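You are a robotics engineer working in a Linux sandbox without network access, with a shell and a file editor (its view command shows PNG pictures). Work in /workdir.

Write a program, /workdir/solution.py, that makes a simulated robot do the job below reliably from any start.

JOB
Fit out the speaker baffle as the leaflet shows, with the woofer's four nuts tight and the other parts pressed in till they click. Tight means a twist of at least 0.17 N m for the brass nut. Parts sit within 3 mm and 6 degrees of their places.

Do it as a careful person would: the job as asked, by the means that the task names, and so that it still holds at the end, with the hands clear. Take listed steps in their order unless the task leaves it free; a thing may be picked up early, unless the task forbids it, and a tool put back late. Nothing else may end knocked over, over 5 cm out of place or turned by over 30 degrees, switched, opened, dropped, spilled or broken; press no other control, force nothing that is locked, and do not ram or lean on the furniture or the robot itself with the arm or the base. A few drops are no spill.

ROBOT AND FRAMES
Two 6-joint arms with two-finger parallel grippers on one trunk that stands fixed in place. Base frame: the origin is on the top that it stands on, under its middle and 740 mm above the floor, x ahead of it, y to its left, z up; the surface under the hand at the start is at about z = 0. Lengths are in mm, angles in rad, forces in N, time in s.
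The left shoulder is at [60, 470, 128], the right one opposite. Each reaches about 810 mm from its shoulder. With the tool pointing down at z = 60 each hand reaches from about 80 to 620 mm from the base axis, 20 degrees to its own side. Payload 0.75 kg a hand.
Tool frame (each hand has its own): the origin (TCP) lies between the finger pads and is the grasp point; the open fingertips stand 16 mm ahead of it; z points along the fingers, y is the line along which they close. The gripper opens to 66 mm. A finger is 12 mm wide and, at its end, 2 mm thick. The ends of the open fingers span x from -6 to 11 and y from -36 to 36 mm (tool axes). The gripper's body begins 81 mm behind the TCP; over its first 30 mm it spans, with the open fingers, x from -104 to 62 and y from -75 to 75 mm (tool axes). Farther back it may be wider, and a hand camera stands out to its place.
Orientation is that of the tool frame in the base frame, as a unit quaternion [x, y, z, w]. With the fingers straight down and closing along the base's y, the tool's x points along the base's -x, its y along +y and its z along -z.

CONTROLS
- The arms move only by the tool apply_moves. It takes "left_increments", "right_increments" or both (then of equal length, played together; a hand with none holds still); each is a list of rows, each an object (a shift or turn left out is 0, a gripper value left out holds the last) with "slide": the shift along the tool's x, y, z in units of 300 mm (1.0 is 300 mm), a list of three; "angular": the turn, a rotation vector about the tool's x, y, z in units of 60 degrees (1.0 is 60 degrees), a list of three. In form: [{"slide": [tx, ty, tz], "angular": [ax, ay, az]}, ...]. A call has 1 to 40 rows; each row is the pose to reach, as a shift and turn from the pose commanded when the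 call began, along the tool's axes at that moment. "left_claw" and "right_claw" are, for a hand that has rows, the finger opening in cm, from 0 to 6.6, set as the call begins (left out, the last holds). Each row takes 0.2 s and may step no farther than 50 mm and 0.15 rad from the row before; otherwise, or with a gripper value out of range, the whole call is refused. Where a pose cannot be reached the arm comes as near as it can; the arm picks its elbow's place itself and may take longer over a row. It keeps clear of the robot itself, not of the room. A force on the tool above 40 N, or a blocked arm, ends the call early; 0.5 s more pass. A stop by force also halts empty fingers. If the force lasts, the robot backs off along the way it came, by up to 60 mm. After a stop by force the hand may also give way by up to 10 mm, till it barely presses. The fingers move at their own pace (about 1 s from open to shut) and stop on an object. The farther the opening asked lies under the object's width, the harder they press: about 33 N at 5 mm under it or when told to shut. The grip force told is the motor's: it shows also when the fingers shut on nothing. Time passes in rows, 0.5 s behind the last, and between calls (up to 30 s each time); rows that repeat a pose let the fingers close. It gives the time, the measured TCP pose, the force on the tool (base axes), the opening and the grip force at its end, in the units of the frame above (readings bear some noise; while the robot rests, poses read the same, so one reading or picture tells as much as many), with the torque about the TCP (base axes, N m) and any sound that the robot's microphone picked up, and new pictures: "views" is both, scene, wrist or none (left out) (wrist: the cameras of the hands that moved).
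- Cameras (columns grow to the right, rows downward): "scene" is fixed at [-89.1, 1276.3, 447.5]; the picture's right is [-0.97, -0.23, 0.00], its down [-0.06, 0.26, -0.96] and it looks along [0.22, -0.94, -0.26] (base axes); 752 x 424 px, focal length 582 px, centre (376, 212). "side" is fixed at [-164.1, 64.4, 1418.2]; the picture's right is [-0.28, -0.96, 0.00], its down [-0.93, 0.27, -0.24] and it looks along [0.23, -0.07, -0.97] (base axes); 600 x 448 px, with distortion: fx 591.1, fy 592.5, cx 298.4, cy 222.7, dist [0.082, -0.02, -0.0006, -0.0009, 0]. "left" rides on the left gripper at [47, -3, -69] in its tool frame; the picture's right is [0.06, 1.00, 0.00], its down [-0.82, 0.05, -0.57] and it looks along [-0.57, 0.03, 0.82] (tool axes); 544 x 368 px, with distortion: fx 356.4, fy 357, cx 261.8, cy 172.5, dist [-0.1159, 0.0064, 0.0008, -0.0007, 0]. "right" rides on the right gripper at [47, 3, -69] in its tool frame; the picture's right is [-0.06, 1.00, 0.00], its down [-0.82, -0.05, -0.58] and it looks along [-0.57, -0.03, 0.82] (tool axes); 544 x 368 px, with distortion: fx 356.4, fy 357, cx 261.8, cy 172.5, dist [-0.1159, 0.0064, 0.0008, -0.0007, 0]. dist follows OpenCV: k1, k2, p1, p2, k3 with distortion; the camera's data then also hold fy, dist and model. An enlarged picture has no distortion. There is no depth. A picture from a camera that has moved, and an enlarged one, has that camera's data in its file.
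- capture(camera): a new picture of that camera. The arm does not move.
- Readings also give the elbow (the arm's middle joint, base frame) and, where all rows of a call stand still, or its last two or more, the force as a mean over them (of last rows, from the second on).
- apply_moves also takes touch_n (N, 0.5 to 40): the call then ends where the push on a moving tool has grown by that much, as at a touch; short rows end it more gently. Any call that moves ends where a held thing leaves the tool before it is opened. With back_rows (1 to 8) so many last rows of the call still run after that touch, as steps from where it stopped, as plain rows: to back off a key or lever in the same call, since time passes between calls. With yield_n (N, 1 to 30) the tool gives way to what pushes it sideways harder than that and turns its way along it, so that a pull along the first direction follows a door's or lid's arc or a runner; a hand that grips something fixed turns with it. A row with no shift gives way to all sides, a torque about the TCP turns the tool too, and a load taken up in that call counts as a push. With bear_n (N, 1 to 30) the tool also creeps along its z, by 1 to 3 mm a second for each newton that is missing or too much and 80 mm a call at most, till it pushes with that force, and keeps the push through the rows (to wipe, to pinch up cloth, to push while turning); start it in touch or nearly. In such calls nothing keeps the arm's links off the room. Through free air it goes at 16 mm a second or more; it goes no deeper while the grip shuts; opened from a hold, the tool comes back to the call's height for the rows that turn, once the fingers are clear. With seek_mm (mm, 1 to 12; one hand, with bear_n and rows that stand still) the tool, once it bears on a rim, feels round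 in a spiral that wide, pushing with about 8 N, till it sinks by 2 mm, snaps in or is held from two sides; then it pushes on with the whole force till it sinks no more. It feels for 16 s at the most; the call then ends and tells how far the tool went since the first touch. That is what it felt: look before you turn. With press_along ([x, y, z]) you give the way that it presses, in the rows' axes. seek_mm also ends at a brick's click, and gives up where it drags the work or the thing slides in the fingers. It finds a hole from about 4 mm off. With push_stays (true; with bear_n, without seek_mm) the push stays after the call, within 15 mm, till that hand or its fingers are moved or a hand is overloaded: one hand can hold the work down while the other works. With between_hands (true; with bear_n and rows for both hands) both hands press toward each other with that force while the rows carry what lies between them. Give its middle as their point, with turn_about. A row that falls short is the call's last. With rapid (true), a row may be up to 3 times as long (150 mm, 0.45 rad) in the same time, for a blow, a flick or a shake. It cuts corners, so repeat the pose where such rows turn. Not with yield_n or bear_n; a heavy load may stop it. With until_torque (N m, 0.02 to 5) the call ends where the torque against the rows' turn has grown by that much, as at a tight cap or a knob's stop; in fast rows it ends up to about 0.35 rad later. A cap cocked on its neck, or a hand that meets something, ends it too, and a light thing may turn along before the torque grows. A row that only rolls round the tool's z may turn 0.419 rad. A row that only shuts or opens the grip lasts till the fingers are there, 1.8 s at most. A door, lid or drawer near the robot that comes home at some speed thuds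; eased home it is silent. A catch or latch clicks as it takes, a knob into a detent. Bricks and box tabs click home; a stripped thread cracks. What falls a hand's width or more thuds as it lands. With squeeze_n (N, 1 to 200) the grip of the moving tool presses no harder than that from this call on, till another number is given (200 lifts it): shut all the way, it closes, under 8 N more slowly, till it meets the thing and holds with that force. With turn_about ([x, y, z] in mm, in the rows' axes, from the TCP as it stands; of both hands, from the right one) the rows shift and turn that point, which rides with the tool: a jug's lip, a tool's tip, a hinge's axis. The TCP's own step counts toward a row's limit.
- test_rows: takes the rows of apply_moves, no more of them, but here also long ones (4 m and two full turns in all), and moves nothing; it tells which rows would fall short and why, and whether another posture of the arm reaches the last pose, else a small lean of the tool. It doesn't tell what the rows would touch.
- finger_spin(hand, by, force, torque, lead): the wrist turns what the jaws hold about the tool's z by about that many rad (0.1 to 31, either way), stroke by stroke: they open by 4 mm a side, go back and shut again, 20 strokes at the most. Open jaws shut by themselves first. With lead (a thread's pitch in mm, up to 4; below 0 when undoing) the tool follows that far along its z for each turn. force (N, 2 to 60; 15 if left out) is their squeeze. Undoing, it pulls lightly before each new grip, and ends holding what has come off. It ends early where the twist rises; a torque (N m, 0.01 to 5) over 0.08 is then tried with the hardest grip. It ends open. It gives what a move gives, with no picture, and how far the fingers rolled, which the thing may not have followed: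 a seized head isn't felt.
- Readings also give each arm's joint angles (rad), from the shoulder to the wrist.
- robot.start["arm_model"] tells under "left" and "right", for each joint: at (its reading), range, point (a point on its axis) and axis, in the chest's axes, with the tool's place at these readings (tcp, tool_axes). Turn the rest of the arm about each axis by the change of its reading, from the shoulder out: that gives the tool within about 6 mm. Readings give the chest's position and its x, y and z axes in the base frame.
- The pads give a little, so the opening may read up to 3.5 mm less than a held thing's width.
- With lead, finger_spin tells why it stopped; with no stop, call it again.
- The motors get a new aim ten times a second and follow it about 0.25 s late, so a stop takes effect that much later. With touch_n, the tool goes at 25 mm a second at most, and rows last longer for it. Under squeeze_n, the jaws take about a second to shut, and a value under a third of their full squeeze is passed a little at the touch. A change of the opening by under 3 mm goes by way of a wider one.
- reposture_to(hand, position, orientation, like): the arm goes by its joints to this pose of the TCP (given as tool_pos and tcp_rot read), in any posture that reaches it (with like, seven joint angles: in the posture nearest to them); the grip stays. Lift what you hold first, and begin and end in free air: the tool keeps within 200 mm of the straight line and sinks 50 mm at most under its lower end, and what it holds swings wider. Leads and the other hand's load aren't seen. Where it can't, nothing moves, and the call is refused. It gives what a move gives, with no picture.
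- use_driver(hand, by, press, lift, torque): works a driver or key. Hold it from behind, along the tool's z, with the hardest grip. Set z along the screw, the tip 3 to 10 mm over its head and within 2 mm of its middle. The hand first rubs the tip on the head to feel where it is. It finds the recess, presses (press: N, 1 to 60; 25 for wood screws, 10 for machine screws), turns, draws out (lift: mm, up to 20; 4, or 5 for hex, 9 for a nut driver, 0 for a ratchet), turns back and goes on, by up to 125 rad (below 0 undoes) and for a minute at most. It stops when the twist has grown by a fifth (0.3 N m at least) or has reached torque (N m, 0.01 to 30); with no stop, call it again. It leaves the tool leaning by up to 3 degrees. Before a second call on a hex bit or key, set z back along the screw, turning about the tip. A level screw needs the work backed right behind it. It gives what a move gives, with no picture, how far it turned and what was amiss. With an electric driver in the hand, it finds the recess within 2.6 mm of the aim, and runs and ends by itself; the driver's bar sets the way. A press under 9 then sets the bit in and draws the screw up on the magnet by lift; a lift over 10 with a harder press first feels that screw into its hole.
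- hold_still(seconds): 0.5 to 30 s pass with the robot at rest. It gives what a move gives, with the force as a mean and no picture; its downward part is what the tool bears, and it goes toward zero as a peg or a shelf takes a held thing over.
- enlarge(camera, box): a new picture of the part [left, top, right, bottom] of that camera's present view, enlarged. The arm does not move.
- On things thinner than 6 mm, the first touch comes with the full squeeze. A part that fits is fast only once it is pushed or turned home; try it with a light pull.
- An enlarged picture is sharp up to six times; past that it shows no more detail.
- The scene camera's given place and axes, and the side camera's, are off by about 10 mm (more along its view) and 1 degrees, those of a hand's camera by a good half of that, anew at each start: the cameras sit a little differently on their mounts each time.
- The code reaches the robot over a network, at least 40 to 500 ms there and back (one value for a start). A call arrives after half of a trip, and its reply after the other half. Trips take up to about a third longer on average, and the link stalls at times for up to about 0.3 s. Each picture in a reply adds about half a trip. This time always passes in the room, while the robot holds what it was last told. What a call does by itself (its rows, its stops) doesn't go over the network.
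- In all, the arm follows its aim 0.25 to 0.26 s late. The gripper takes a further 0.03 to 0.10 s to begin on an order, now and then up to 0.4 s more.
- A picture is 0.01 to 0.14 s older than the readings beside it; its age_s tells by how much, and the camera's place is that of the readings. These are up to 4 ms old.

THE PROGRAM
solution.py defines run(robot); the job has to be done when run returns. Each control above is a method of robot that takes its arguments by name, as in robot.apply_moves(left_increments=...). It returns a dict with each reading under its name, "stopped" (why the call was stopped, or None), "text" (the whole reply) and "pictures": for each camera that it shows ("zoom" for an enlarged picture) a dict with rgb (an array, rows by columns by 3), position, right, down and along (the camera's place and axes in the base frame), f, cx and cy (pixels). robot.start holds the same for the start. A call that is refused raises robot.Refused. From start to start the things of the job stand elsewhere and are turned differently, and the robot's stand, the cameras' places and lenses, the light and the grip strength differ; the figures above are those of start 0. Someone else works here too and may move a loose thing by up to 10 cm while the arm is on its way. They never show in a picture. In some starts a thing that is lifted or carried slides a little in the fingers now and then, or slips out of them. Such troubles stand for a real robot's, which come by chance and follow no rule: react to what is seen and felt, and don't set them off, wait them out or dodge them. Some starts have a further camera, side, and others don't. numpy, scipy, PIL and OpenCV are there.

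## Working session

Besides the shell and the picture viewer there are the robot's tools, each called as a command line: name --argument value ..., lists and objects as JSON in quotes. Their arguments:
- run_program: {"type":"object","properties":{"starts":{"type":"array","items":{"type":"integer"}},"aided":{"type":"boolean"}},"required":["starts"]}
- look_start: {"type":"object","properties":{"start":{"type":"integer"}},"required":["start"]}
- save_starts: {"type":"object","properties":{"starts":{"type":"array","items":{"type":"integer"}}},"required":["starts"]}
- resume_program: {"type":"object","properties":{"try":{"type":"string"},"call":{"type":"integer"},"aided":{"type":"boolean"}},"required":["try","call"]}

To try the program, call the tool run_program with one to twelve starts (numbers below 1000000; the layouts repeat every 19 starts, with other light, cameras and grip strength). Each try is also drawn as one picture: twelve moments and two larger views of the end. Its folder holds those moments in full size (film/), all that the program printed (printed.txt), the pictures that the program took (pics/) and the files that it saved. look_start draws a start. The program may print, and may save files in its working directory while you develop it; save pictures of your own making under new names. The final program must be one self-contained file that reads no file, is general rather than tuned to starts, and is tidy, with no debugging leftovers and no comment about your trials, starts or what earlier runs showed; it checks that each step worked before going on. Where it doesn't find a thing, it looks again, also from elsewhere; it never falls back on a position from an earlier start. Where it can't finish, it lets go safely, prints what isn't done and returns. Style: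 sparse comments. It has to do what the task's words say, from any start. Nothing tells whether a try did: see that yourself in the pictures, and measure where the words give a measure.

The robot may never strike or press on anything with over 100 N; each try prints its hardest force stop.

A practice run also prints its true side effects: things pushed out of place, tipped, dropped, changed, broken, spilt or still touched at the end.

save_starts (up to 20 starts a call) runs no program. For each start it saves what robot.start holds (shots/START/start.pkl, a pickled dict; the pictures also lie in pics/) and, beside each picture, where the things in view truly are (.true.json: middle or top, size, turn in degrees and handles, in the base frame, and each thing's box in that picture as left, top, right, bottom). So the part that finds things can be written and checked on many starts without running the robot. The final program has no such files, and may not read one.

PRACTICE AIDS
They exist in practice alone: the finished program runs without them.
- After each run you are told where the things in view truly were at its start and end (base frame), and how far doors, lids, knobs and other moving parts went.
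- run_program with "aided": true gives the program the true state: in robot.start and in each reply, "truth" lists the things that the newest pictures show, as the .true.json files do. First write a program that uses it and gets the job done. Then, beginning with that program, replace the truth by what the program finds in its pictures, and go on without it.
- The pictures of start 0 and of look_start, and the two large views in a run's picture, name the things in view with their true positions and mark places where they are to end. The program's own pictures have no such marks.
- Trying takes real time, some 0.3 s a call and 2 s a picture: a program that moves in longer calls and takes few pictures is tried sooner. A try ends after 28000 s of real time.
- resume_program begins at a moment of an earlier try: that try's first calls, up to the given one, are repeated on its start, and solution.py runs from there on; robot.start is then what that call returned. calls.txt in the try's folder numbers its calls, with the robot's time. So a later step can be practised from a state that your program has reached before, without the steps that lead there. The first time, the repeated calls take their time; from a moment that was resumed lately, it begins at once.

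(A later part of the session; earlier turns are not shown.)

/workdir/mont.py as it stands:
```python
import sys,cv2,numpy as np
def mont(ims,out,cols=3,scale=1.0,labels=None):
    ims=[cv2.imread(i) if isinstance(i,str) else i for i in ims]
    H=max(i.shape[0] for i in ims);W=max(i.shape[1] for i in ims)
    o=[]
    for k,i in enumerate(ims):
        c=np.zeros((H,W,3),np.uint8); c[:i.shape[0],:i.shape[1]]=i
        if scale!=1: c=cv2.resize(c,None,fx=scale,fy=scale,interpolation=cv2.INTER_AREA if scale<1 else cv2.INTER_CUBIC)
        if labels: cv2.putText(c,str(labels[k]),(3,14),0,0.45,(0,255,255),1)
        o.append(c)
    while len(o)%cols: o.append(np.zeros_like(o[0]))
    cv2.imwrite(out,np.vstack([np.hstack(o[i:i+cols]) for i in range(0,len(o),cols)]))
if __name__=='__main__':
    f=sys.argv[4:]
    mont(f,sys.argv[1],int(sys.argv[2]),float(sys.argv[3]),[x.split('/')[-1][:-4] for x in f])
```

```bash
cd /workdir; cat runs/012_start20/out.txt | cut -c1-230 | sed -n 1,140p
```

```text
sights ['l', 'l', 'l', 'l', 'l', 'l', 'l', 'r', 'r', 'r', 'r', 'r', 'r', 'r'] shots ['l', 'l', 'l', 'l', 'l', 'l', 'l', 'l', 'l', 'l', 'l', 'l', 'l', 'l', 'l', 'r', 'r', 'r', 'r', 'r', 'r', 'r', 'r', 'r', 'r', 'r', 'r', 'r', 'r', 
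misfit 0.52 2.79
board [336.4  33.5  -0. ] -89.17 0.61
leaflet [511.7  59.4   2. ] -90.64 0.93
 candidates woofer [(np.float64(0.99), [378.0, 299.0, 39.0], 0)]
 candidates crossover board [(np.float64(1.15), [351.0, -187.0, 22.0], 0), (np.float64(0.53), [125.0, -202.0, 18.0], 2), (np.float64(0.53), [125.0, -202.0, 19.0], 2)]
 candidates large coil [(np.float64(1.76), [353.0, -257.0, 21.0], 1), (np.float64(0.89), [428.0, -260.0, 22.0], 1), (np.float64(0.76), [213.0, 337.0, 25.0], 94)]
 candidates small coil [(np.float64(1.66), [284.0, -365.0, 12.0], 1), (np.float64(0.8), [426.0, -261.0, 22.0], 2)]
 candidates tweeter [(np.float64(1.0), [423.0, -261.0, 25.0], 0), (np.float64(0.64), [410.0, -334.0, 33.0], 3)]
 candidates brass nut [(np.float64(1.71), [290.0, 393.0, 20.0], 0), (np.float64(1.7), [317.0, 469.0, 10.0], 0), (np.float64(1.51), [197.0, 391.0, 10.0], 0), (np.float64(1.27), [483.0, 156.0, 10.0], 90), (np.float64(0.76), [212.0, 
 candidates large capacitor [(np.float64(0.94), [249.0, -438.0, 17.0], 1), (np.float64(0.63), [207.0, -53.0, 8.0], 90)]
 candidates resistor [(np.float64(1.27), [194.0, -323.0, 6.0], 90), (np.float64(0.89), [217.0, 337.0, 12.0], 90), (np.float64(0.64), [-19.0, -151.0, 7.0], 0)]
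 candidates small capacitor [(np.float64(0.87), [178.0, -364.0, 12.0], 0), (np.float64(0.71), [217.0, 330.0, 14.0], 91)]
 candidates port tube [(np.float64(0.77), [404.0, -334.0, 42.0], 1), (np.float64(0.59), [21.0, -198.0, 16.0], 93)]
left [0.  0.2 1.5] [ 0.6  0.3 -0.6  0.5  0.3 -1.   0.   0.1] [-1.5 -3.4  7.9] [-0.2  0.4 -0.2]
right [-0.  -0.2  0.8] [ 0.3  0.3 -0.3  1.1 -3.3 -0.4  0.   0.1] [ 5.   2.  -9.8] [-0.4  0.3  0.5]
surveyed 116.20 missing [] ('off', [('crossover board', 10), ('large coil', 11), ('small coil', 12), ('tweeter', 11), ('brass nut', 8), ('large capacitor', 12), ('resistor', 12), ('small capacitor', 12), ('port tube', 11)])
 recognise woofer moved [-0.2  0.6  0.4] foot [377.7 299.5  10.5] tilt 0.13 0.73 680
  truth T[375, 295, 38] tilt 0 yaw -86 155.10
woofer left final 1.21 lean 0.00 to [-82.   0.  24.] tilt 0.00 t 155.10
 carrier [-0.1  0.3  0.9] yaw -89.11 z 9.88 0.84 421 0.82 421
 before grasp [ 6.4  6.7  1.5  0.  -0.2  0.6] 0.05 409 T[305, 305, 38] tilt 0 yaw -87
SETBACK the woofer has moved 163.50 
 recognise woofer moved [ 21.9   9.9 -11.7] foot [399.2 309.7  -1.2] tilt 1.01 0.09 700
  truth T[305, 305, 38] tilt 0 yaw -87 171.40
 candidates woofer [(np.float64(0.97), [307.0, 309.0, 40.0], 0)]
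SETBACK the woofer is not where it was 190.50 
 recognise woofer moved [-0.1 -0.2  0.2] foot [307.4 308.5  10.8] tilt 0.04 0.73 672
  truth T[305, 305, 38] tilt 0 yaw -87 202.10
woofer left final 1.16 lean 0.00 to [-82.   0.  24.] tilt 0.00 t 202.10
 carrier [ 0.3 -0.1 -0.1] yaw -89.19 z 9.81 0.84 423 0.82 423
 before grasp [ 0.3  0.2  0.   0.1 -0.   0. ] 0.73 417 T[305, 305, 38] tilt 0 yaw -87
 gripped 55.10 of 54.60 [-1.1  0.8 -0.6] F[ 2.9 -3.1  8.3] Mz -0.01 w 55.1/29 t 214 
 in hand [-0.5  0.2 -0.2 -0.2 -0.5  0.1] [ 3.   0.2 53.2] 0.63 265 55.10
 in hand [-0. -0. -0.  0. -0. -0.] [ 3.   0.2 53.2] 0.64 265 55.10
 carrier [-0.1 -0.1  0.1] yaw -89.14 z 9.87 0.88 132 0.88 132
 hover [-1.1  0.3 19.9] [-0.2 -0.   0.3] F[-1.3  1.6 -8.1] Mz 0.00 w 55.1/28 t 225 
  lowered [ 0.9 -2.  18.1] F[ 0.6 -1.4 -2.3] Mz -0.02 w 55.1/28 t 226 
  lowered [ 0.3 -1.2 15. ] F[ 1.  -0.4 -1.8] Mz 0.00 w 55.1/29 t 228 
  lowered [ 0.1 -0.8 12.5] F[-0.7  0.4 -2. ] Mz 0.11 w 55.1/29 t 229 
  lowered [-0.1 -1.   9.9] F[ 1.1 -0.2 -2. ] Mz 0.03 w 55.1/29 t 230 
  lowered [ 0.2 -1.1  7.5] F[ 0.4  0.6 -2.1] Mz 0.11 w 55.1/29 t 232 
  lowered [ 0.  -1.1  4.7] F[ 1.1  0.7 -2.4] Mz 0.03 w 55.1/28 t 233 
  lowered [-0.1 -1.   2.1] F[ 0.6  0.3 -2.5] Mz 0.04 w 55.1/29 t 235 
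  lowered [-0.1 -0.8  1.4] F[-0.8  1.1 -3.2] Mz 0.03 w 55.1/29 t 236 
  pushed 4 [-0.5 -0.5  0.7] F[-0.2 -0.4  5.1] Mz -0.02 w 55.1/29 t 237 
 carrier [-0.5 -0.  -0.1] yaw -89.08 z 9.77 0.73 695 0.74 299
 review [-0.3 -0.2  0.2] 0.73 390 T[315, 112, 62] tilt 0 yaw -90 T[315, 30, 29] tilt 0 yaw -90
DONE woofer clicks 0 240.50
 recognise brass nut moved [-0.4  0.   0.6] foot [473.7 155.8  10.6] tilt 90.08 0.73 177
  truth T[477, 150, 11] tilt 90 yaw -87 246.30
brass nut left relay 5.13 lean 90.00 to [233.5 223.5  19.9] tilt 90.00 t 246.30
 before grasp [ 0.1 -0.7  0.3  0.  -0.1  0.1] 0.72 174 T[477, 150, 11] tilt 90 yaw -87
 gripped 20.50 of 21.60 [ 0.7 -0.9  1.5] F[-3.4  1.4  2.8] Mz 0.00 w 20.5/29 t 257 
 in hand [-0.3  0.  -0.5  0.   0.1 -0. ] [-8.2  0.   7.7] 0.73 112 20.50
 set down [1.3 0.3 0.7] F[-0.9 -0.6 13.7] Mz -0.01 w 20.5/29 t 265 
 recognise brass nut moved [-0.6  1.1 -0.6] foot [234.2 224.9  19.8] tilt 89.82 0.74 177
  truth T[230, 232, 20] tilt 90 yaw -1 269.90
brass nut left relay 5.63 lean 50.00 to [233.5 232.    9. ] tilt 0.00 t 269.90
 before grasp [ 0.8  0.3  0.5  0.2 -0.   0.3] 0.71 188 T[230, 232, 20] tilt 90 yaw -1
 gripped 20.50 of 21.60 [-0.7 -0.2  0.6] F[-2.5  3.1  2.8] Mz -0.01 w 20.5/29 t 284 
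 in hand [ 0.1  0.  -0.3  0.2 -0.7 -0.2] [12.6  0.  16.5] 0.72 141 20.50
 set down [-1.9 -0.6  1.3] F[2.8 3.2 8.4] Mz -0.11 w 20.5/29 t 297 
 recognise brass nut moved [ 0.1 -0.6 -0.9] foot [231.8 230.8   9.4] tilt 0.23 0.76 142
  truth T[227, 229, 18] tilt 0 yaw 75 307.90
brass nut left final 1.22 lean 0.00 to [-135.  -53.   31.] tilt 0.00 t 307.90
 before grasp [0.1 0.1 0.5 0.1 0.  0. ] 0.75 142 T[227, 229, 18] tilt 0 yaw 75
 gripped 20.90 of 21.60 [ 0.2  0.4 -0.1] F[ 1.2 -1.8  9.5] Mz 0.00 w 20.9/29 t 316 
 in hand [ 0.5 -0.  -0.3  0.1  1.2 -0. ] [ 2.7 -0.  20.4] 0.62 94 20.90
 carrier [ 0.6 -0.   0.3] yaw -89.19 z 10.08 0.67 299 0.72 154
 in hand [ 0.1 -0.1 -0.   0.1  0.3 -0. ] [ 2.8 -0.1 20.4] 0.63 95 20.90
 carrier [ 0.1 -0.   0.3] yaw -89.12 z 10.41 0.68 284 0.81 148
 hover [ 0.5 -0.3 13.5] [-0.2 -0.  -0.1] F[-0.1 -0.1 -3.5] Mz 0.07 w 20.9/29 t 324 
  lowered [ 1.1  0.1 10.2] F[-0.4 -1.8  1.5] Mz 0.00 w 20.9/29 t 325 
  lowered [ 0.5 -0.2  6.7] F[ 0.4 -0.7  2.6] Mz -0.01 w 20.9/29 t 327 
  lowered [0.6 0.2 3.3] F[ 0.3 -0.2  1.7] Mz -0.03 w 20.9/29 t 328 
  lowered [-0.1 -0.3  0.8] F[-2.   5.5 -0.2] Mz -0.02 w 20.9/29 t 329 
  pushed 4 [-0.1 -0.3  0.7] F[ 2.8 -5.2 13.3] Mz -0.05 w 20.9/29 t 330 
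 carrier [-0.3 -0.4 -0.2] yaw -89.15 z 10.24 0.71 469 0.80 221
 review [ 0.1 -0.2  1. ] 0.80 142 T[262, 165, 49] tilt 0 yaw 72 T[315, 30, 29] tilt 0 yaw -90
 carrier [-0.   0.1  0.3] yaw -89.05 z 10.52 0.69 324 0.78 148
 review [-0.2 -0.2  0.2] 0.72 141 T[262, 165, 49] tilt 0 yaw 72 T[315, 30, 29] tilt 0 yaw -90
 screw left -2.80 2.80 338.30
  stroke from [-0.8 -0.6 -0.8] q5 -2.81 F[-0.6  0.6 -3.2] Mz -0.03 w 29.4/0 t 342 
  turn 5.59 [ 0.5 -0.5 -1.4] q5 2.78 F[ 3.  -4.8  4.2] Mz 0.04 w 20.9/29 t 348 
  stroke from [ 0.4 -0.6 -1.2] q5 -2.79 F[-0.5 -1.   0.5] Mz 0.00 w 28.5/0 t 353 
  turn 11.17 [ 0.2 -0.7 -1.6] q5 2.78 F[ 1.5 -1.8 -1.4] Mz 0.03 w 20.5/30 t 357 
  stroke from [ 0.2 -0.3 -1.5] q5 -2.79 F[ 1.1 -1.2  0.6] Mz 0.00 w 28.8/0 t 361 
  turn 16.74 [-0.4 -0.3 -1.7] q5 2.79 F[ 0.  -1.4 -2. ] Mz 0.02 w 20.6/29 t 366 
  stroke from [-0.3 -0.1 -1.4] q5 -2.79 F[ 0.2 -1.4 -1.1] Mz 0.00 w 29.0/0 t 370 
  turn 22.32 [-0.2  0.1 -1.8] q5 2.79 F[-0.6  0.  -0.7] Mz 0.01 w 20.8/29 t 374 
  stroke from [ 0.2  0.2 -1.5] q5 -2.78 F[-0.5  0.2 -0.6] Mz 0.01 w 28.7/0 t 378 
  turn 27.89 [ 0.3  0.2 -2. ] q5 2.79 F[-0.4 -0.7 -1.5] Mz 0.02 w 20.7/29 t 383 
  stroke from [ 0.3  0.  -1.6] q5 -2.78 F[ 0.   0.8 -1.6] Mz -0.01 w 28.7/0 t 387 
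  turn 33.46 [-0.   0.4 -1.8] q5 2.79 F[-1.8  1.7 -1. ] Mz 0.04 w 20.4/29 t 391 
  stroke from [ 0.6 -0.3 -1.5] q5 -2.78 F[ 0.9 -1.   0.2] Mz -0.03 w 29.3/0 t 395 
  turn 38.01 [ 1.   0.6 -1.7] q5 1.77 F[0.7 1.6 0. ] Mz -0.16 w 20.8/28 t 402 stopped in row 29 (left hand): the torque grew by the amount asked;=
 carrier [ 0.1  0.1 -0.5] yaw -88.93 z 10.00 0.76 121 0.73 69
 review [ 0.2  0.  -4.1] 0.72 141 T[261, 165, 44] tilt 0 yaw 41 T[315, 30, 29] tilt 0 yaw -90
  stroke from [-2.5 -1.8 -0.1] q5 1.39 F[-1.7  1.9 -3.9] Mz -0.04 w 29.3/0 t 406 
  tighten 38.41 [-4.  -1.8  0.6] q5 1.79 F[ 0.1 -0.3  1.3] Mz -0.16 w 20.1/29 t 411 stopped in row 14 (left hand): the torque grew by the amount asked;=
 carrier [ 0.2 -0.1  0.2] yaw -89.20 z 10.23 0.78 119 0.76 71
 review [ 0.3  0.1 -4. ] 0.66 131 T[261, 165, 44] tilt 0 yaw 39 T[315, 30, 29] tilt 0 yaw -90
  stroke from [-2.1 -2.6 -0.3] q5 1.38 F[-1.6  2.  -1.4] Mz 0.01 w 28.4/0 t 417 
  tighten 38.86 [-4.3 -1.7 -0.1] q5 1.83 F[0.1 0.8 0.4] Mz -0.09 w 20.4/30 t 422 stopped in row 15 (left hand): the torque grew by the amount asked;=
DONE brass nut clicks 0 425.30
 recognise brass nut moved [ 0.9  0.2 -2. ] foot [291.2 393.2   9.5] tilt 0.17 0.74 143
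  truth T[288, 390, 18] tilt 0 yaw -157 432.80
brass nut left final 1.50 lean 0.00 to [-29.  53.  31.] tilt 0.00 t 432.80
 before grasp [ 0.2 -0.3  0.1 -0.  -0.  -0. ] 0.69 141 T[288, 390, 18] tilt 0 yaw -157
 gripped 20.40 of 21.60 [-0.7 -0.2 -0.2] F[ 0.5 -1.1  9.4] Mz -0.01 w 20.4/29 t 439 
SETBACK the left hand was stopped 442.80 stopped in row 9 (left hand): the held thing left the tool;=
 DROPPED brass nut [370.5 275.5 113.3]
 recognise brass nut moved [14.3  3.2 -0.2] foot [384.8 278.7   8.9] tilt 0.02 0.04 143
  truth T[333, 346, 20] tilt 90 yaw 150 450.10
 candidates brass nut [(np.float64(1.31), [336.0, 350.0, 21.0], 90), (np.float64(1.09), [268.0, 166.0, 42.0], 0), (np.float64(0.9), [338.0, 192.0, 37.0], 88)]
SETBACK the brass nut is not where it was 465.30 
 recognise brass nut moved [ 0.8 -0.1 -0. ] foot [340.7 357.2  20.6] tilt 89.79 0.72 177
  truth T[333, 346, 20] tilt 90 yaw 150 476.20
brass nut left relay 5.02 lean 40.00 to [312.  333.2   9. ] tilt 0.00 t 476.20
 before grasp [-0.5 -0.3  0.9  0.  -0.   0.3] 0.67 139 T[333, 346, 20] tilt 90 yaw 150
 gripped 20.60 of 21.60 [-1.  -1.5  0.2] F[-0.2 -4.2  6.4] Mz 0.09 w 20.6/29 t 488 
 in hand [0.2 0.1 1.8 0.1 2.7 0.1] [-3.2  0.1 18.9] 0.91 79 20.30
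 set down [0.  0.6 0.5] F[ 3.3 -3.4 12.2] Mz 0.01 w 20.3/29 t 498 
 recognise brass nut moved [ 1.2 -0.9 -0. ] foot [313.3 332.8   9.5] tilt 0.42 0.71 142
  truth T[309, 330, 18] tilt 0 yaw -15 506.00
brass nut left final 1.52 lean 0.00 to [-29.  53.  31.] tilt 0.00 t 506.00
 before grasp [ 0.2  0.1  0.1 -0.  -0.  -0. ] 0.67 142 T[309, 330, 18] tilt 0 yaw -15
 gripped 20.50 of 21.60 [-0.8 -0.8 -0.5] F[ 1.1 -1.8  4.3] Mz 0.01 w 20.5/30 t 513 
 in hand [ 0.2  0.1  1.3  0.1  0.8 -0. ] [ 2.5  0.1 22.6] 0.76 90 20.50
 carrier [ 1.1 -0.5 -1.1] yaw -89.74 z 9.09 0.78 170 0.84 81
 in hand [-0.   0.   0.  -0.1  0.   0. ] [ 2.5  0.1 22.6] 0.74 90 20.50
 carrier [0.1 0.3 0.2] yaw -89.69 z 9.28 0.74 144 0.79 94
 hover [ 0.  -0.1 11.8] [-0.1 -0.  -0.1] F[ 4.8 -7.4  0.5] Mz 0.00 w 20.5/29 t 520 
  lowered [0.1 0.2 7.9] F[ 2.  -2.7  1.4] Mz 0.00 w 20.5/29 t 522 
  lowered [0.1 0.2 4.5] F[ 1.  -1.3  1.4] Mz -0.02 w 20.5/29 t 523 
  lowered [ 0.6 -0.1  0.4] F[ 1.3 -2.4  8.2] Mz 0.00 w 20.5/29 t 524 
  pushed 4 [ 0.5 -0.1  0.3] F[ 2.6 -3.8 11.7] Mz 0.02 w 20.5/29 t 525 
 carrier [-0.4 -0.   0. ] yaw -89.65 z 9.31 0.80 156 0.86 99
 review [-0.2 -0.5  1.2] 0.75 142 T[369, 59, 49] tilt 0 yaw -30 T[316, 30, 29] tilt 0 yaw -90
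```

```bash
cd /workdir; grep -n -v -E "stroke from|  turn |carrier|recognise|candidates|  truth" runs/012_start20/out.txt | cut -c1-200 | awk -F: '$1>140' | sed -n 1,220p
```

```text
142: review [-0.1 -0.6  0.9] 0.68 141 T[369, 59, 49] tilt 0 yaw -30 T[316, 30, 29] tilt 0 yaw -90
143: screw left -2.80 2.80 533.30
159: review [-0.1  0.2 -4.2] 0.68 142 T[369, 59, 45] tilt 0 yaw -49 T[316, 30, 29] tilt 0 yaw -90
161:  tighten 38.72 [-3.7 -0.6 -1.3] q5 2.07 F[ 1.2 -0.3  0.9] Mz -0.10 w 20.6/29 t 611 stopped in row 20 (left hand): the torque grew by the amount asked;=
163: review [-0.2  0.4 -4.6] 0.63 122 T[369, 59, 44] tilt 0 yaw -63 T[316, 30, 29] tilt 0 yaw -90
165:  tighten 38.89 [-0.9 -1.2 -1.5] q5 1.57 F[-2.1  2.5  0.1] Mz -0.11 w 20.7/29 t 620 stopped in row 10 (left hand): the torque grew by the amount asked;=
166:DONE brass nut clicks 0 623.70
169:brass nut left final 1.25 lean 0.00 to [-29. -53.  31.] tilt 0.00 t 631.50
170: before grasp [ 0.9 -0.7 -2.  -0.1 -0.2 -0. ] 0.64 141 T[196, 389, 10] tilt 9 yaw -9
171: gripped 20.80 of 21.60 [-0.2 -0.4  0.5] F[ 1.   0.6 10. ] Mz 0.03 w 20.8/29 t 640 
172: in hand [-3.9  0.1  3.1 -0.3 -7.5 -0. ] [-1.8  0.1 23.3] 0.60 91 20.20
174: in hand [ 0.  -0.2 -0.   0.5 -0.1  0.1] [-1.8 -0.  23.3] 0.69 91 20.20
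176: hover [ 0.3  0.1 13.5] [-0.2  0.  -0.3] F[-2.6  6.  -1.4] Mz 0.01 w 20.2/29 t 648 
177:  lowered [-0.1 -1.1  8.6] F[ 0.2 -2.2  2.1] Mz 0.01 w 20.2/29 t 650 
178:  lowered [ 0.1 -0.8  3.4] F[ 0.1 -2.1  1.2] Mz 0.01 w 20.2/29 t 651 
179:  lowered [ 0.1 -0.8  0. ] F[ 1.1 -2.7  8.7] Mz -0.02 w 20.2/29 t 652 
180:  pushed 4 [ 0.1 -0.8 -0.1] F[ 0.4 -0.7 16. ] Mz 0.01 w 20.2/29 t 654 
182: review [-0.3  0.1 -0.4] 0.62 139 T[263, 60, 49] tilt 0 yaw -73 T[316, 30, 29] tilt 0 yaw -90
184: review [-0.3  0.3 -0.2] 0.71 141 T[263, 60, 49] tilt 0 yaw -73 T[316, 30, 29] tilt 0 yaw -90
185: screw left -2.80 2.80 661.50
201: review [ 0.3  1.1 -4.8] 0.64 123 T[261, 61, 44] tilt 0 yaw -101 T[314, 30, 29] tilt 0 yaw -92
203:  tighten 38.68 [-0.9 -0.3  0.1] q5 1.68 F[0.  2.3 0.4] Mz -0.07 w 20.6/29 t 741 stopped in row 12 (left hand): the torque grew by the amount asked;=
205: review [-0.1  1.2 -4.9] 0.63 141 T[261, 61, 44] tilt 0 yaw -109 T[313, 31, 29] tilt 0 yaw -92
207:  tighten 38.95 [-1.5 -1.2  0. ] q5 1.66 F[-0.5  0.9 -0.5] Mz -0.11 w 20.4/29 t 749 stopped in row 12 (left hand): the torque grew by the amount asked;=
208:DONE brass nut clicks 0 752.40
211:brass nut left final 1.77 lean 0.00 to [-135.   53.   31.] tilt 0.00 t 760.60
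212: before grasp [ 0.5  0.1 -0.3 -0.  -0.  -0. ] 0.64 141 T[316, 465, 9] tilt 0 yaw -83
213: gripped 20.70 of 21.60 [-0.  -1.   0.7] F[ 2.3 -0.7  7.4] Mz -0.03 w 20.7/30 t 767 
214: in hand [ 0.1 -0.  -0.3  0.4 -0.1  0. ] [ 2.1 -0.  19.7] 0.77 89 20.70
216: in hand [ 0.2 -0.  -0.2  0.1  0.3  0. ] [ 2.3 -0.1 19.5] 0.71 89 20.70
218: hover [ 0.   0.3 11.8] [-0.2 -0.3 -0.3] F[ 4.4 -2.3 -0.4] Mz -0.02 w 20.7/29 t 776 
219:  lowered [0.1 0.2 6.4] F[ 1.6 -1.4  1.3] Mz 0.01 w 20.7/29 t 777 
220:  lowered [ 1.2 -0.8  3.1] F[ 1.9 -0.2  2.5] Mz 0.01 w 20.7/29 t 778 
221:  lowered [ 0.9 -0.2  2.3] F[-3.   3.1  0. ] Mz -0.02 w 20.7/29 t 779 
222:  pushed 4 [ 0.9  0.4 -1.3] F[ 4.3 -5.1 11.4] Mz -0.06 w 20.7/29 t 781 
224: review [ 0.2  0.5 -0.1] 0.75 141 T[370, 165, 49] tilt 0 yaw -123 T[313, 31, 29] tilt 0 yaw -92
226: review [0.2 0.6 0.1] 0.68 141 T[370, 165, 49] tilt 0 yaw -123 T[313, 31, 29] tilt 0 yaw -92
227: screw left -2.80 2.80 788.20
245: review [ 0.3 -0.1 -4.2] 0.79 142 T[369, 166, 44] tilt 0 yaw -148 T[313, 32, 29] tilt 0 yaw -91
247:  tighten 43.77 [-4.3 -4.2 -0.2] q5 1.71 F[ 1.4 -0.4  2.1] Mz -0.15 w 20.7/28 t 878 stopped in row 17 (left hand): the torque grew by the amount asked;=
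249: review [-0.   0.  -3.5] 0.67 135 T[369, 166, 44] tilt 0 yaw -155 T[313, 32, 29] tilt 0 yaw -91
251:  tighten 44.12 [-3.1 -3.5  1.6] q5 1.76 F[ 1.2 -0.6  3. ] Mz -0.11 w 20.8/29 t 887 stopped in row 14 (left hand): the torque grew by the amount asked;=
252:DONE brass nut clicks 0 891.60
255:port tube right final 3.01 lean 12.00 to [42.  60.  10.3] tilt 0.00 t 904.20
256: before grasp [ 0.3 -0.2 -0.1 -0.  -0.1  0. ] 0.57 346 T[394, -339, 42] tilt 0 yaw -83
257: gripped 32.80 of 34 [-0.4  1.3  1.6] F[2.2 2.1 7. ] Mz -0.09 w 32.8/29 t 915 
258: in hand [ 0.3  0.  -0.5  0.   0.2 -0. ] [10.7  0.  35.8] 0.69 238 32.80
260: in hand [ 0. -0. -0.  0. -0. -0.] [10.8 -0.  35.7] 0.70 238 32.80
262: hover [ 0.   0.1 16.6] [-0.  -0.3 -0.2] F[ 1.4  2.4 -2.5] Mz 0.02 w 32.8/29 t 928 
263:  lowered [ 1.5  1.5 13.5] F[2.9 4.9 0.9] Mz 0.02 w 32.8/29 t 930 
264:  lowered [-0.   0.2 10.1] F[3.5 4.1 1.3] Mz -0.02 w 32.8/29 t 931 
265:  lowered [ 0.4  0.8 11. ] F[-4.7 -7.   0.7] Mz 0.03 w 32.8/29 t 932 
266:  sought [2.7 4.6 3.8] F[0.2 0.1 2.5] Mz 0.01 w 32.8/29 t 939 the right tool went since the first touch: [0.1, 0.3, -5.0] | stopped in row 5 (right hand): it sank and bears again, or is held from 
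267:  lowered [-0.3 -0.4  4. ] F[-5.8 -9.5  2.7] Mz 0.02 w 32.8/29 t 941 
268:  pushed 4 [-0.4 -0.7  3.7] F[ 5.6  6.7 12.9] Mz 0.03 w 32.8/30 t 942 
269:  pushed 7 [-0.5 -1.   3.4] F[ 5.4  6.3 16.1] Mz 0.03 w 32.8/29 t 943 
270:  pushed 11 [-2.2 -3.7 -1.8] F[ 6.   7.  23.5] Mz 0.02 w 32.8/28 t 944 heard: snap
272: review [-0.1 -0.2 -0.2] 0.83 282 T[372, -11, 52] tilt 0 yaw 59 T[314, 32, 29] tilt 0 yaw -91
273:DONE port tube clicks 1 948.10
276:tweeter right final 1.69 lean 0.00 to [ 34.  -12.   14.1] tilt 0.00 t 955.70
277: before grasp [-0.1 -0.3  0.2 -0.1 -0.2 -0. ] 0.65 348 T[414, -265, 25] tilt 0 yaw -90
278: gripped 36.70 of 36.60 [-0.7  0.4  0.7] F[1.8 1.6 7.6] Mz 0.03 w 36.7/29 t 964 
279: in hand [-0.6  0.2 -0.2 -0.3 -0.3 -0. ] [ 1.7  0.2 30.8] 0.65 234 36.70
281: in hand [ 0.  -0.  -0.  -0.1  0.  -0. ] [ 1.7  0.1 30.8] 0.62 234 36.70
283: hover [-0.2 -0.7 12.6] [ 0.5 -0.1 -0.2] F[ 0.7 -0.3 -4.2] Mz 0.00 w 36.7/28 t 975 
284:  lowered [ 0.2  2.4 10.9] F[ 4.1  8.  -1. ] Mz -0.02 w 36.7/29 t 977 
285:  lowered [1.2 2.1 8.8] F[1.1 3.1 2.6] Mz -0.02 w 36.7/30 t 978 
286:  lowered [1.2 1.6 8.3] F[ 2.   2.7 10. ] Mz 0.02 w 36.7/30 t 979 
287:  sought [ 0.7  0.4 -0. ] F[1.2 3.3 2.6] Mz 0.00 w 36.7/29 t 982 the right tool went since the first touch: [-0.4, -1.3, -8.1] | heard: snap | stopped in row 5 (right hand): it sank and bears agai
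289: review [0.1 0.1 0.2] 0.75 323 T[301, -1, 39] tilt 0 yaw -68 T[314, 32, 29] tilt 0 yaw -91
290:DONE tweeter clicks 2 986.30
293:crossover board right final 3.07 lean 0.00 to [120.   0.  24.] tilt 0.00 t 990.20
295: before grasp [-0.1  0.2  0.7 -0.1  0.1  0.1] 0.85 301 T[343, -190, 22] tilt 0 yaw -90
296: gripped 53.30 of 54 [1.2 0.5 1.9] F[ 1.3  2.1 11.6] Mz -0.02 w 53.3/29 t 999 
297: in hand [ 0.1  0.   0.3  0.1  0.2 -0.1] [ 0.8  0.  17.1] 0.75 286 53.30
298: in hand [-0.   0.1 -0.  -0.3 -0.1  0. ] [ 0.8  0.1 17.1] 0.75 286 53.30
300: hover [ 0.9  0.5 13.6] [-0.3  0.1 -0.2] F[ 4.5  5.7 -0.8] Mz 0.03 w 53.3/28 t 1009 
301:  lowered [ 0.6  0.3 11.5] F[2.2 2.  1.4] Mz 0.01 w 53.3/29 t 1011 
302:  lowered [-0.7  1.1  9.3] F[-0.1 -0.8  0.6] Mz 0.02 w 53.3/29 t 1012 
303:  lowered [0.7 0.9 8.1] F[-0.3  1.   1.2] Mz 0.01 w 53.3/30 t 1014 
304:  sought [-0.1  1.2 -0.1] F[0.5 1.3 7.1] Mz 0.03 w 53.4/29 t 1016 the right tool went since the first touch: [-0.2, 0.2, -6.1] | stopped in row 5 (right hand): it sank and bears again, or is held 
305:  pushed 4 [ 0.  -0.3 -0.1] F[ 2.6  3.3 17.1] Mz -0.03 w 53.2/28 t 1018 heard: snap
307: review [-0.7  0.   0.5] 0.86 301 T[310, -87, 46] tilt 0 yaw -91 T[314, 32, 29] tilt 0 yaw -91
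308:DONE crossover board clicks 3 1022.00
311:large coil right final 2.07 lean 0.00 to [ 0.  63.5 11. ] tilt 0.00 t 1029.30
312: before grasp [-0.   0.   0.1  0.1 -0.2 -0. ] 0.83 269 T[343, -260, 20] tilt 0 yaw -90
313: gripped 41.40 of 42 [-0.8  0.1 -0.1] F[0.9 1.7 7.6] Mz 0.01 w 41.4/29 t 1039 
314: in hand [ 0.1  0.   0.5  0.1  0.3 -0. ] [ 2.6  0.  20.4] 0.73 227 41.40
316: in hand [ 0.1 -0.  -0.1  0.1  0.2 -0. ] [ 2.7 -0.  20.3] 0.73 227 41.40
318: hover [-0.3 -0.3 19.9] [ 0.2 -0.1  0.1] F[-1.2 -2.6 -4.7] Mz 0.02 w 41.4/29 t 1049 
319:  lowered [-0.3  1.8 18.8] F[1.8 1.3 0. ] Mz -0.05 w 41.4/29 t 1051 
320:  sought [1.2 0.9 2.2] F[0.4 0.2 0.8] Mz 0.00 w 41.4/29 t 1058 the right tool went since the first touch: [0.5, -1.2, -11.4] | stopped in row 5 (right hand): it sank and bears again, or is held fr
321:  lowered [-0.1  0.   2.3] F[-6.1 -6.7  1.3] Mz 0.01 w 41.4/28 t 1059 
322:  pushed 4 [-0.2 -0.3  1.8] F[ 4.   6.4 10.1] Mz 0.04 w 41.4/29 t 1060 
323:  pushed 7 [-0.6 -0.8 -0.2] F[ 5.9  5.6 18.3] Mz 0.02 w 41.4/29 t 1061 heard: snap, pop
324:  pushed 11 [-1.3 -1.4 -2.6] F[ 2.9  3.  19.5] Mz 0.05 w 41.6/29 t 1062 
325:  pushed 16 [-1.1 -1.4 -3.4] F[1.1 2.6 1.7] Mz 0.01 w 41.5/29 t 1064 heard: snap | stopped in row 3 (right hand): the force on the tool passed its limit at 40 N (the readings are from after the st
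327: review [0.5 0.3 0.4] 0.79 229 T[374, -89, 56] tilt 0 yaw -80 T[314, 32, 29] tilt 0 yaw -91
329: review [0.4 0.2 0.7] 0.81 256 T[374, -89, 56] tilt 0 yaw -80 T[314, 32, 29] tilt 0 yaw -91
330:  fingertips 5 [0.2 0.3 0.9] F[ 4.5  3.6 17.7] Mz 0.03 w 16.2/0 t 1075 
331:  fingertips 9 [0.2 0.2 1. ] F[ 3.8  4.2 22.6] Mz -0.01 w 16.2/0 t 1076 
332:  fingertips 14 [0.1 0.1 1. ] F[ 4.7  5.  32.7] Mz -0.05 w 16.2/0 t 1078 
333:  fingertips 20 [0.1 0.3 0.7] F[0.2 0.1 2.7] Mz -0.01 w 16.2/0 t 1078 stopped in row 3 (right hand): the force on the tool passed its limit at 43 N (the readings are from after the stop);=
334:  fingertips 25 [0.  0.3 0.8] F[-0.1 -0.4  1.3] Mz -0.04 w 16.2/0 t 1080 stopped in row 4 (right hand): the force on the tool passed its limit at 54 N (the readings are from after the stop);=
336: review [0.4 0.2 0.7] 0.81 264 T[374, -89, 56] tilt 0 yaw -80 T[313, 32, 29] tilt 0 yaw -91
337:  fingertips 5 [-0.1  1.   1.1] F[ 0.5  1.3 11.1] Mz -0.02 w 16.3/0 t 1092 
338:  fingertips 9 [-0.2  0.8  1.1] F[ 5.   5.  20.3] Mz 0.01 w 16.3/0 t 1093 
339:  fingertips 14 [-0.2  0.7  1.2] F[ 4.2  6.6 30.8] Mz -0.04 w 16.3/0 t 1094 
340:  fingertips 20 [-0.2  0.9  1. ] F[-1.2  0.   3.1] Mz 0.00 w 16.3/0 t 1095 stopped in row 3 (right hand): the force on the tool passed its limit at 44 N (the readings are from after the stop);=
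341:  fingertips 25 [-0.4  0.9  1. ] F[-1.6 -0.4  2.2] Mz 0.01 w 16.3/0 t 1096 stopped in row 4 (right hand): the force on the tool passed its limit at 50 N (the readings are from after the stop);=
342:DONE large coil clicks 3 1097.90
345:small coil right final 2.06 lean 0.00 to [ 0.  17.9 11. ] tilt 0.00 t 1103.30
346: before grasp [-0.1  0.3 -0.3  0.1  0.1  0. ] 0.73 203 T[273, -368, 9] tilt 0 yaw -168
347: gripped 28.40 of 30 [-0.7 -0.  -0.1] F[ 0.2  0.9 10.6] Mz 0.00 w 28.4/29 t 1111 
348: in hand [-0.1  0.  -0.1  0.  -0.1  0. ] [ 2.1  0.  19.6] 0.66 151 28.40
350: in hand [ 0.1  0.  -0.1  0.1  0.1 -0. ] [ 2.2  0.  19.5] 0.67 153 28.40
352: hover [ 0.2 -0.7 14.6] [ 0.3 -0.1  0.2] F[-0.4 -0.9 -3.5] Mz -0.01 w 28.4/29 t 1120 
353:  lowered [ 1.1  0.8 13.1] F[2.  0.  1.8] Mz 0.02 w 28.4/29 t 1121 
354:  lowered [ 1.2  1.5 12. ] F[0.6 1.5 1.5] Mz 0.00 w 28.4/29 t 1122 
355:  sought [1.1 1.3 9.6] F[-1.7 -1.7 -0.7] Mz -0.01 w 28.2/29 t 1124 the right tool went since the first touch: [-0.1, -0.6, -1.2] | heard: snap | stopped in row 5 (right hand): it sank and bears ag
357: review [0.  0.4 2.6] 0.82 203 T[328, -87, 55] tilt 0 yaw 136 T[313, 32, 29] tilt 0 yaw -92
358:DONE small coil clicks 4 1127.80
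361:resistor right relay 7.75 lean 90.00 to [ 188.3 -268.8    6. ] tilt 90.00 t 1131.90
362: before grasp [ 0.2  0.3 -0.   0.  -0.2 -0.1] 0.67 176 T[182, -324, 6] tilt 90 yaw -66
363: gripped 39.00 of 40 [-0.5 -0.8 -0.3] F[ 0.4  2.1 13.5] Mz -0.08 w 39.0/30 t 1151 
364: in hand [-0.3 -0.4  0.1 -0.1 -1.6 -0.1] [-7.9 -0.4 12. ] 0.60 134 39.00
365: set down [ 1.4 -0.  -1. ] F[1.  1.3 3.5] Mz 0.00 w 39.0/29 t 1157 
368:resistor right relay 8.78 lean 40.00 to [ 180.8 -268.8    0. ] tilt 0.00 t 1162.40
369: before grasp [-0.4  2.2  1.6  0.2 -0.2  0.9] 0.73 175 T[171, -271, 6] tilt 90 yaw -91
370: gripped 38.90 of 40 [-0.2 -0.1  0.7] F[-3.4  2.5  6.2] Mz -0.04 w 38.9/29 t 1176 
371: in hand [ 0.1 -0.4  0.  -0.2  1.4  0.2] [-1.7 -0.4 21. ] 0.70 139 38.90
372: set down [-0.3  1.3 -0.6] F[4.4 1.4 9.3] Mz -0.04 w 38.9/29 t 1185 
375:resistor right final 2.07 lean 0.00 to [  0.  -75.1  11. ] tilt 0.00 t 1194.10
376: before grasp [-0.1  0.2 -0.2  0.1  0.  -0. ] 0.73 192 T[170, -269, 8] tilt 0 yaw -61
377: gripped 10.70 of 12 [ 0.8 -0.6  1.2] F[0.4 2.3 4.2] Mz -0.02 w 10.7/29 t 1200 
378: in hand [ 0.1 -0.1 -0.   0.1 -1.1  0.3] [ 3.1 -0.1 21.4] 0.69 128 10.70
380: in hand [ 0.2  0.2  2.1 -0.4  0.1 -0. ] [ 3.3  0.1 23.5] 0.74 130 10.70
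382: hover [-1.4 -1.   8.5] [ 0.3 -0.1 -0.3] F[1.  0.9 0.7] Mz -0.02 w 10.7/29 t 1211 
383:  lowered [1.  0.6 4.3] F[0.7 0.8 2.2] Mz -0.06 w 10.7/29 t 1213 
384:  lowered [0.5 0.5 3.5] F[ 0.1 -0.2  4.6] Mz 0.05 w 10.7/29 t 1214 
385:  sought [ 0.1  0.4 -0.4] F[-1.1 -2.4  4.3] Mz 0.02 w 10.7/29 t 1223 the right tool went since the first touch: [-0.6, 0.1, -3.6] | heard: snap, pop | stopped in row 5 (right hand): it sank and be
386:  pushed 4 [-0.  -0.2 -0.4] F[ 2.7  3.2 15.1] Mz 0.03 w 10.7/29 t 1224 
387:  pushed 7 [ 0.  -0.3 -0.3] F[ 2.5  4.4 22.1] Mz -0.01 w 10.7/29 t 1225 
388:  pushed 11 [ 0.1 -0.4 -0.3] F[ 3.2  4.9 30.4] Mz 0.02 w 10.7/29 t 1226 
389:  pushed 16 [-0.1 -0.2 -0.8] F[ 0.2 -1.5 -1.2] Mz 0.01 w 10.7/28 t 1228 stopped in row 3 (right hand): the force on the tool passed its limit at 40 N (the readings are from after the stop);=
390:  pushed 22 [-0.2 -0.1 -1.6] F[0.9 0.6 0.1] Mz 0.02 w 10.7/29 t 1229 heard: snap | stopped in row 4 (right hand): the force on the tool passed its limit at 47 N (the readings are from after the st
392: review [-0.1  0.  -0.3] 0.77 149 T[235, -85, 52] tilt 0 yaw -92 T[313, 32, 29] tilt 0 yaw -92
394: review [-0.1  0.  -0.4] 0.77 148 T[235, -85, 52] tilt 0 yaw -92 T[313, 32, 29] tilt 0 yaw -92
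395:  fingertips 5 [ 0.7 -0.8  1.7] F[ 2.1  4.6 16.2] Mz 0.00 w 0.0/23 t 1240 
396:  fingertips 9 [ 0.7 -0.9  1.8] F[ 2.9  5.4 23.6] Mz -0.02 w 0.0/23 t 1241 
397:  fingertips 14 [ 0.7 -1.   1.7] F[ 2.4  8.  36. ] Mz 0.00 w 0.0/23 t 1242 
398:  fingertips 20 [-0.2 -0.4  1.7] F[-1.  -2.  -0.6] Mz -0.01 w 0.0/0 t 1244 stopped in row 3 (right hand): the force on the tool passed its limit at 42 N (the readings are from after the stop);=
399:  fingertips 25 [-0.1 -0.6  1.6] F[-0.3  0.6  4.5] Mz 0.04 w 0.0/0 t 1245 stopped in row 3 (right hand): the force on the tool passed its limit at 54 N (the readings are from after the stop);=
401: review [-0.1  0.  -0.5] 0.76 148 T[236, -85, 52] tilt 0 yaw -91 T[313, 32, 29] tilt 0 yaw -92
402:  fingertips 5 [0.1 1.2 1.4] F[ 2.8  4.5 15.5] Mz 0.01 w 0.1/23 t 1255 
403:  fingertips 9 [0.1 1.  1.4] F[ 1.6  3.7 19.7] Mz 0.02 w 0.1/22 t 1256 
404:  fingertips 14 [0.2 0.8 1.5] F[ 5.1  8.4 31.1] Mz 0.02 w 0.1/23 t 1258 
405:  fingertips 20 [-0.4  0.1  1.3] F[-1.2 -1.8 -1.1] Mz 0.00 w 0.1/0 t 1259 stopped in row 3 (right hand): the force on the tool passed its limit at 42 N (the readings are from after the stop);=
406:  fingertips 25 [-0.4 -0.2  1.2] F[0.1 0.1 2.5] Mz -0.01 w 0.1/0 t 1260 stopped in row 4 (right hand): the force on the tool passed its limit at 52 N (the readings are from after the stop);=
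408: review [-0.1  0.   2.1] 0.81 201 T[329, -87, 55] tilt 0 yaw 137 T[313, 32, 29] tilt 0 yaw -92
409:DONE resistor clicks 5 1271.70
412:small capacitor right final 1.65 lean 0.00 to [  0. -48.  11.] tilt 0.00 t 1277.10
413: before grasp [-0.1  0.4 -0.   0.1 -0.   0. ] 0.70 145 T[166, -366, 13] tilt 0 yaw -60
414: gripped 14.50 of 16 [ 0.3 -0.3  0.5] F[-0.4 -0.4  5. ] Mz 0.02 w 14.5/29 t 1284 
415: in hand [ 0.2 -0.  -0.6  0.3 -0.2  0. ] [ 2.2 -0.  24.6] 0.75 71 14.50
417: in hand [ 0.1 -0.  -0.3  0.1  0.   0. ] [ 2.3 -0.1 24.3] 0.74 71 14.50
419: hover [ 0.5  0.6 10. ] [-0.2  0.2 -0.1] F[1.  2.  2.2] Mz 0.04 w 14.5/29 t 1296 
420:  lowered [-0.1  0.3  6.4] F[0.1 0.7 2.2] Mz 0.04 w 14.5/29 t 1298 
421:  lowered [0.4 0.3 4.8] F[0.7 3.5 4.4] Mz 0.00 w 14.5/28 t 1299 
422:  lowered [0.3 0.3 4.1] F[1.3 1.3 6.4] Mz -0.03 w 14.5/29 t 1300 heard: snap
424: review [-0.3 -0.1  3.9] 0.73 121 T[262, -86, 62] tilt 0 yaw -65 T[313, 32, 29] tilt 0 yaw -92
426: review [-0.2 -0.1  4. ] 0.71 121 T[262, -86, 62] tilt 0 yaw -65 T[313, 32, 29] tilt 0 yaw -92
427:DONE small capacitor clicks 7 1313.70
430:large capacitor right final 1.54 lean 0.00 to [  0. -19.  11.] tilt 0.00 t 1321.20
431: before grasp [-0.1  0.1 -0.1  0.1  0.   0. ] 0.72 193 T[237, -440, 17] tilt 0 yaw 165
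432: gripped 20.50 of 22 [-0.3 -0.5 -0.5] F[0.4 0.3 5.4] Mz -0.01 w 20.5/29 t 1329 
433: in hand [ 0.1 -0.1  2.   0.1  0.5 -0. ] [ 2.4 -0.1 29.2] 0.73 113 20.50
435: in hand [ 0.  -0.   0.   0.   0.1 -0. ] [ 2.5 -0.1 29.2] 0.78 113 20.50
437: hover [-0.3 -0.3 10.4] [ 0.1 -0.1 -0. ] F[-0.1  0.4 -3.2] Mz 0.04 w 20.5/29 t 1339 
438:  lowered [0.8 0.1 7.7] F[-0.3  0.3  2.5] Mz 0.01 w 20.5/29 t 1340 
439:  lowered [1.  0.3 5.9] F[-1.  -0.5  3.9] Mz -0.03 w 20.5/29 t 1342 
440:  lowered [1.2 0.1 5.3] F[-1.   0.6  9.4] Mz -0.04 w 20.5/29 t 1343 
441:  sought [ 1.   0.3 -0.2] F[0.2 0.  0.4] Mz 0.00 w 20.5/29 t 1347 the right tool went since the first touch: [-0.2, -0.2, -5.2] | heard: snap | stopped in row 5 (right hand): it sank and bears aga
443: review [-0.5  0.2  0.2] 0.76 161 T[292, -87, 62] tilt 1 yaw -164 T[313, 32, 29] tilt 0 yaw -92
444:DONE large capacitor clicks 8 1351.00
445:END 1355.00
```

```bash
cd /workdir; cat tmp/h1.py; cat lib.py; python3 tmp/h1.py runs/012_start20 | cut -c1-200 | tail -40
```

```text
import sys,pickle
for d in sys.argv[1:]:
    L=pickle.load(open(d+'/log.pkl','rb')); print(d)
    for i,(n,k,r) in enumerate(L):
        if r.get('heard'):
            s='left' if 'left_increments' in k else 'right'
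            print(i,r['time'],n,{a:b for a,b in k.items() if 'incre' not in a},len(k.get(s+'_increments',[])),r['heard'],r[s+'_contact_force'],r[s+'_tool_pos'],r[s+'_grip_width'])
import glob,pickle,sys,os
for _f in sorted(glob.glob('/workdir/src/*.py')): exec(compile(open(_f).read(),_f,'exec'))
from mont import mont
np.set_printoptions(precision=2,suppress=True,linewidth=170)
def load(d):
    L=pickle.load(open(d+'/log.pkl','rb'))
    for n,k,r in L:
        for c,p in (r.get('pictures') or {}).items(): p['rgb']=cv2.imdecode(p['rgb'],1)
    return L
class Fake:
    def __init__(s,L): s.start=L[0][2]
def over(view, items, scale=1, gamma=1):
    im=(255*(view.rgb[:, :, ::-1]/255)**gamma).astype(np.uint8); m=view.blind>0; im[m]=im[m]//2+np.uint8([50,0,50]); im=cv2.resize(im,None,fx=scale,fy=scale)
    for k,(pieces,pose,others) in enumerate(items):
        for x,y in view.edges(pieces,pose,others)[1]: cv2.circle(im,(int(((x+.5)*scale-.5)*8),int(((y+.5)*scale-.5)*8)),7,[(0,0,255),(0,255,0),(255,0,255),(255,255,0)][k%4],-1,cv2.LINE_AA,3)
    return im
runs/012_start20
450 944.1 apply_moves {} 3 snap [6.0, 7.0, 23.5] [379.3, -17.1, 53.2] 32.8
472 982.4 apply_moves {'bear_n': 9, 'seek_mm': 4, 'press_along': [-0.05479718445274671, 0.026275875668835904, 0.9981517153889421]} 5 snap [1.2, 3.3, 2.6] [308.2, -10.2, 54.9] 36.7
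499 1017.7 apply_moves {} 3 snap [2.6, 3.3, 17.1] [316.7, -96.7, 50.8] 53.2
523 1061.3 apply_moves {} 3 snap, pop [5.9, 5.6, 18.3] [380.9, -95.6, 65.1] 41.4
525 1063.6 apply_moves {} 3 snap [1.1, 2.6, 1.7] [380.3, -96.2, 61.9] 41.5
526 1064.4 apply_moves {} 1 pop [0.3, 0.7, 0.4] [380.3, -96.2, 61.9] 41.5
534 1073.8 apply_moves {} 4 snap, pop [2.5, 1.5, 13.3] [381.3, -94.6, 84.2] 16.2
570 1124.2 apply_moves {'bear_n': 9, 'seek_mm': 4, 'press_along': [-0.029806867119929754, 0.03846268342639097, 0.9988153846713296]} 5 snap [-1.7, -1.7, -0.7] [336.2, -95.0, 74.3] 28.2
620 1222.9 apply_moves {'bear_n': 9, 'seek_mm': 4, 'press_along': [-0.062285728797082114, 0.003853472285116112, 0.9980509199131895]} 5 snap, pop [-1.1, -2.4, 4.3] [243.2, -91.0, 68.6] 10.7
625 1228.9 apply_moves {} 4 snap [0.9, 0.6, 0.1] [242.9, -91.4, 67.2] 10.7
626 1229.7 apply_moves {} 1 pop [-1.3, -1.7, -2.8] [242.8, -91.8, 67.5] 10.7
659 1269.9 apply_moves {} 4 snap [0.5, 1.8, 12.7] [335.6, -93.0, 80.2] 11.9
680 1300.3 apply_moves {} 4 snap [1.3, 1.3, 6.4] [271.3, -94.5, 74.0] 14.5
681 1301.1 apply_moves {} 1 pop [0.1, 0.7, -3.7] [271.3, -94.5, 73.8] 14.5
687 1308.5 apply_moves {'right_claw': 0.0} 7 snap [0.1, 0.1, 7.0] [271.3, -92.1, 93.0] 0.1
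690 1311.9 apply_moves {} 4 snap [1.0, 1.5, 16.6] [271.2, -91.6, 87.8] 0.1
708 1347.4 apply_moves {'bear_n': 9, 'seek_mm': 4, 'press_along': [-0.024956810781032155, 0.04217235114412792, 0.9987986035205576]} 5 snap [0.2, 0.0, 0.4] [300.1, -95.6, 73.8] 20.5
```

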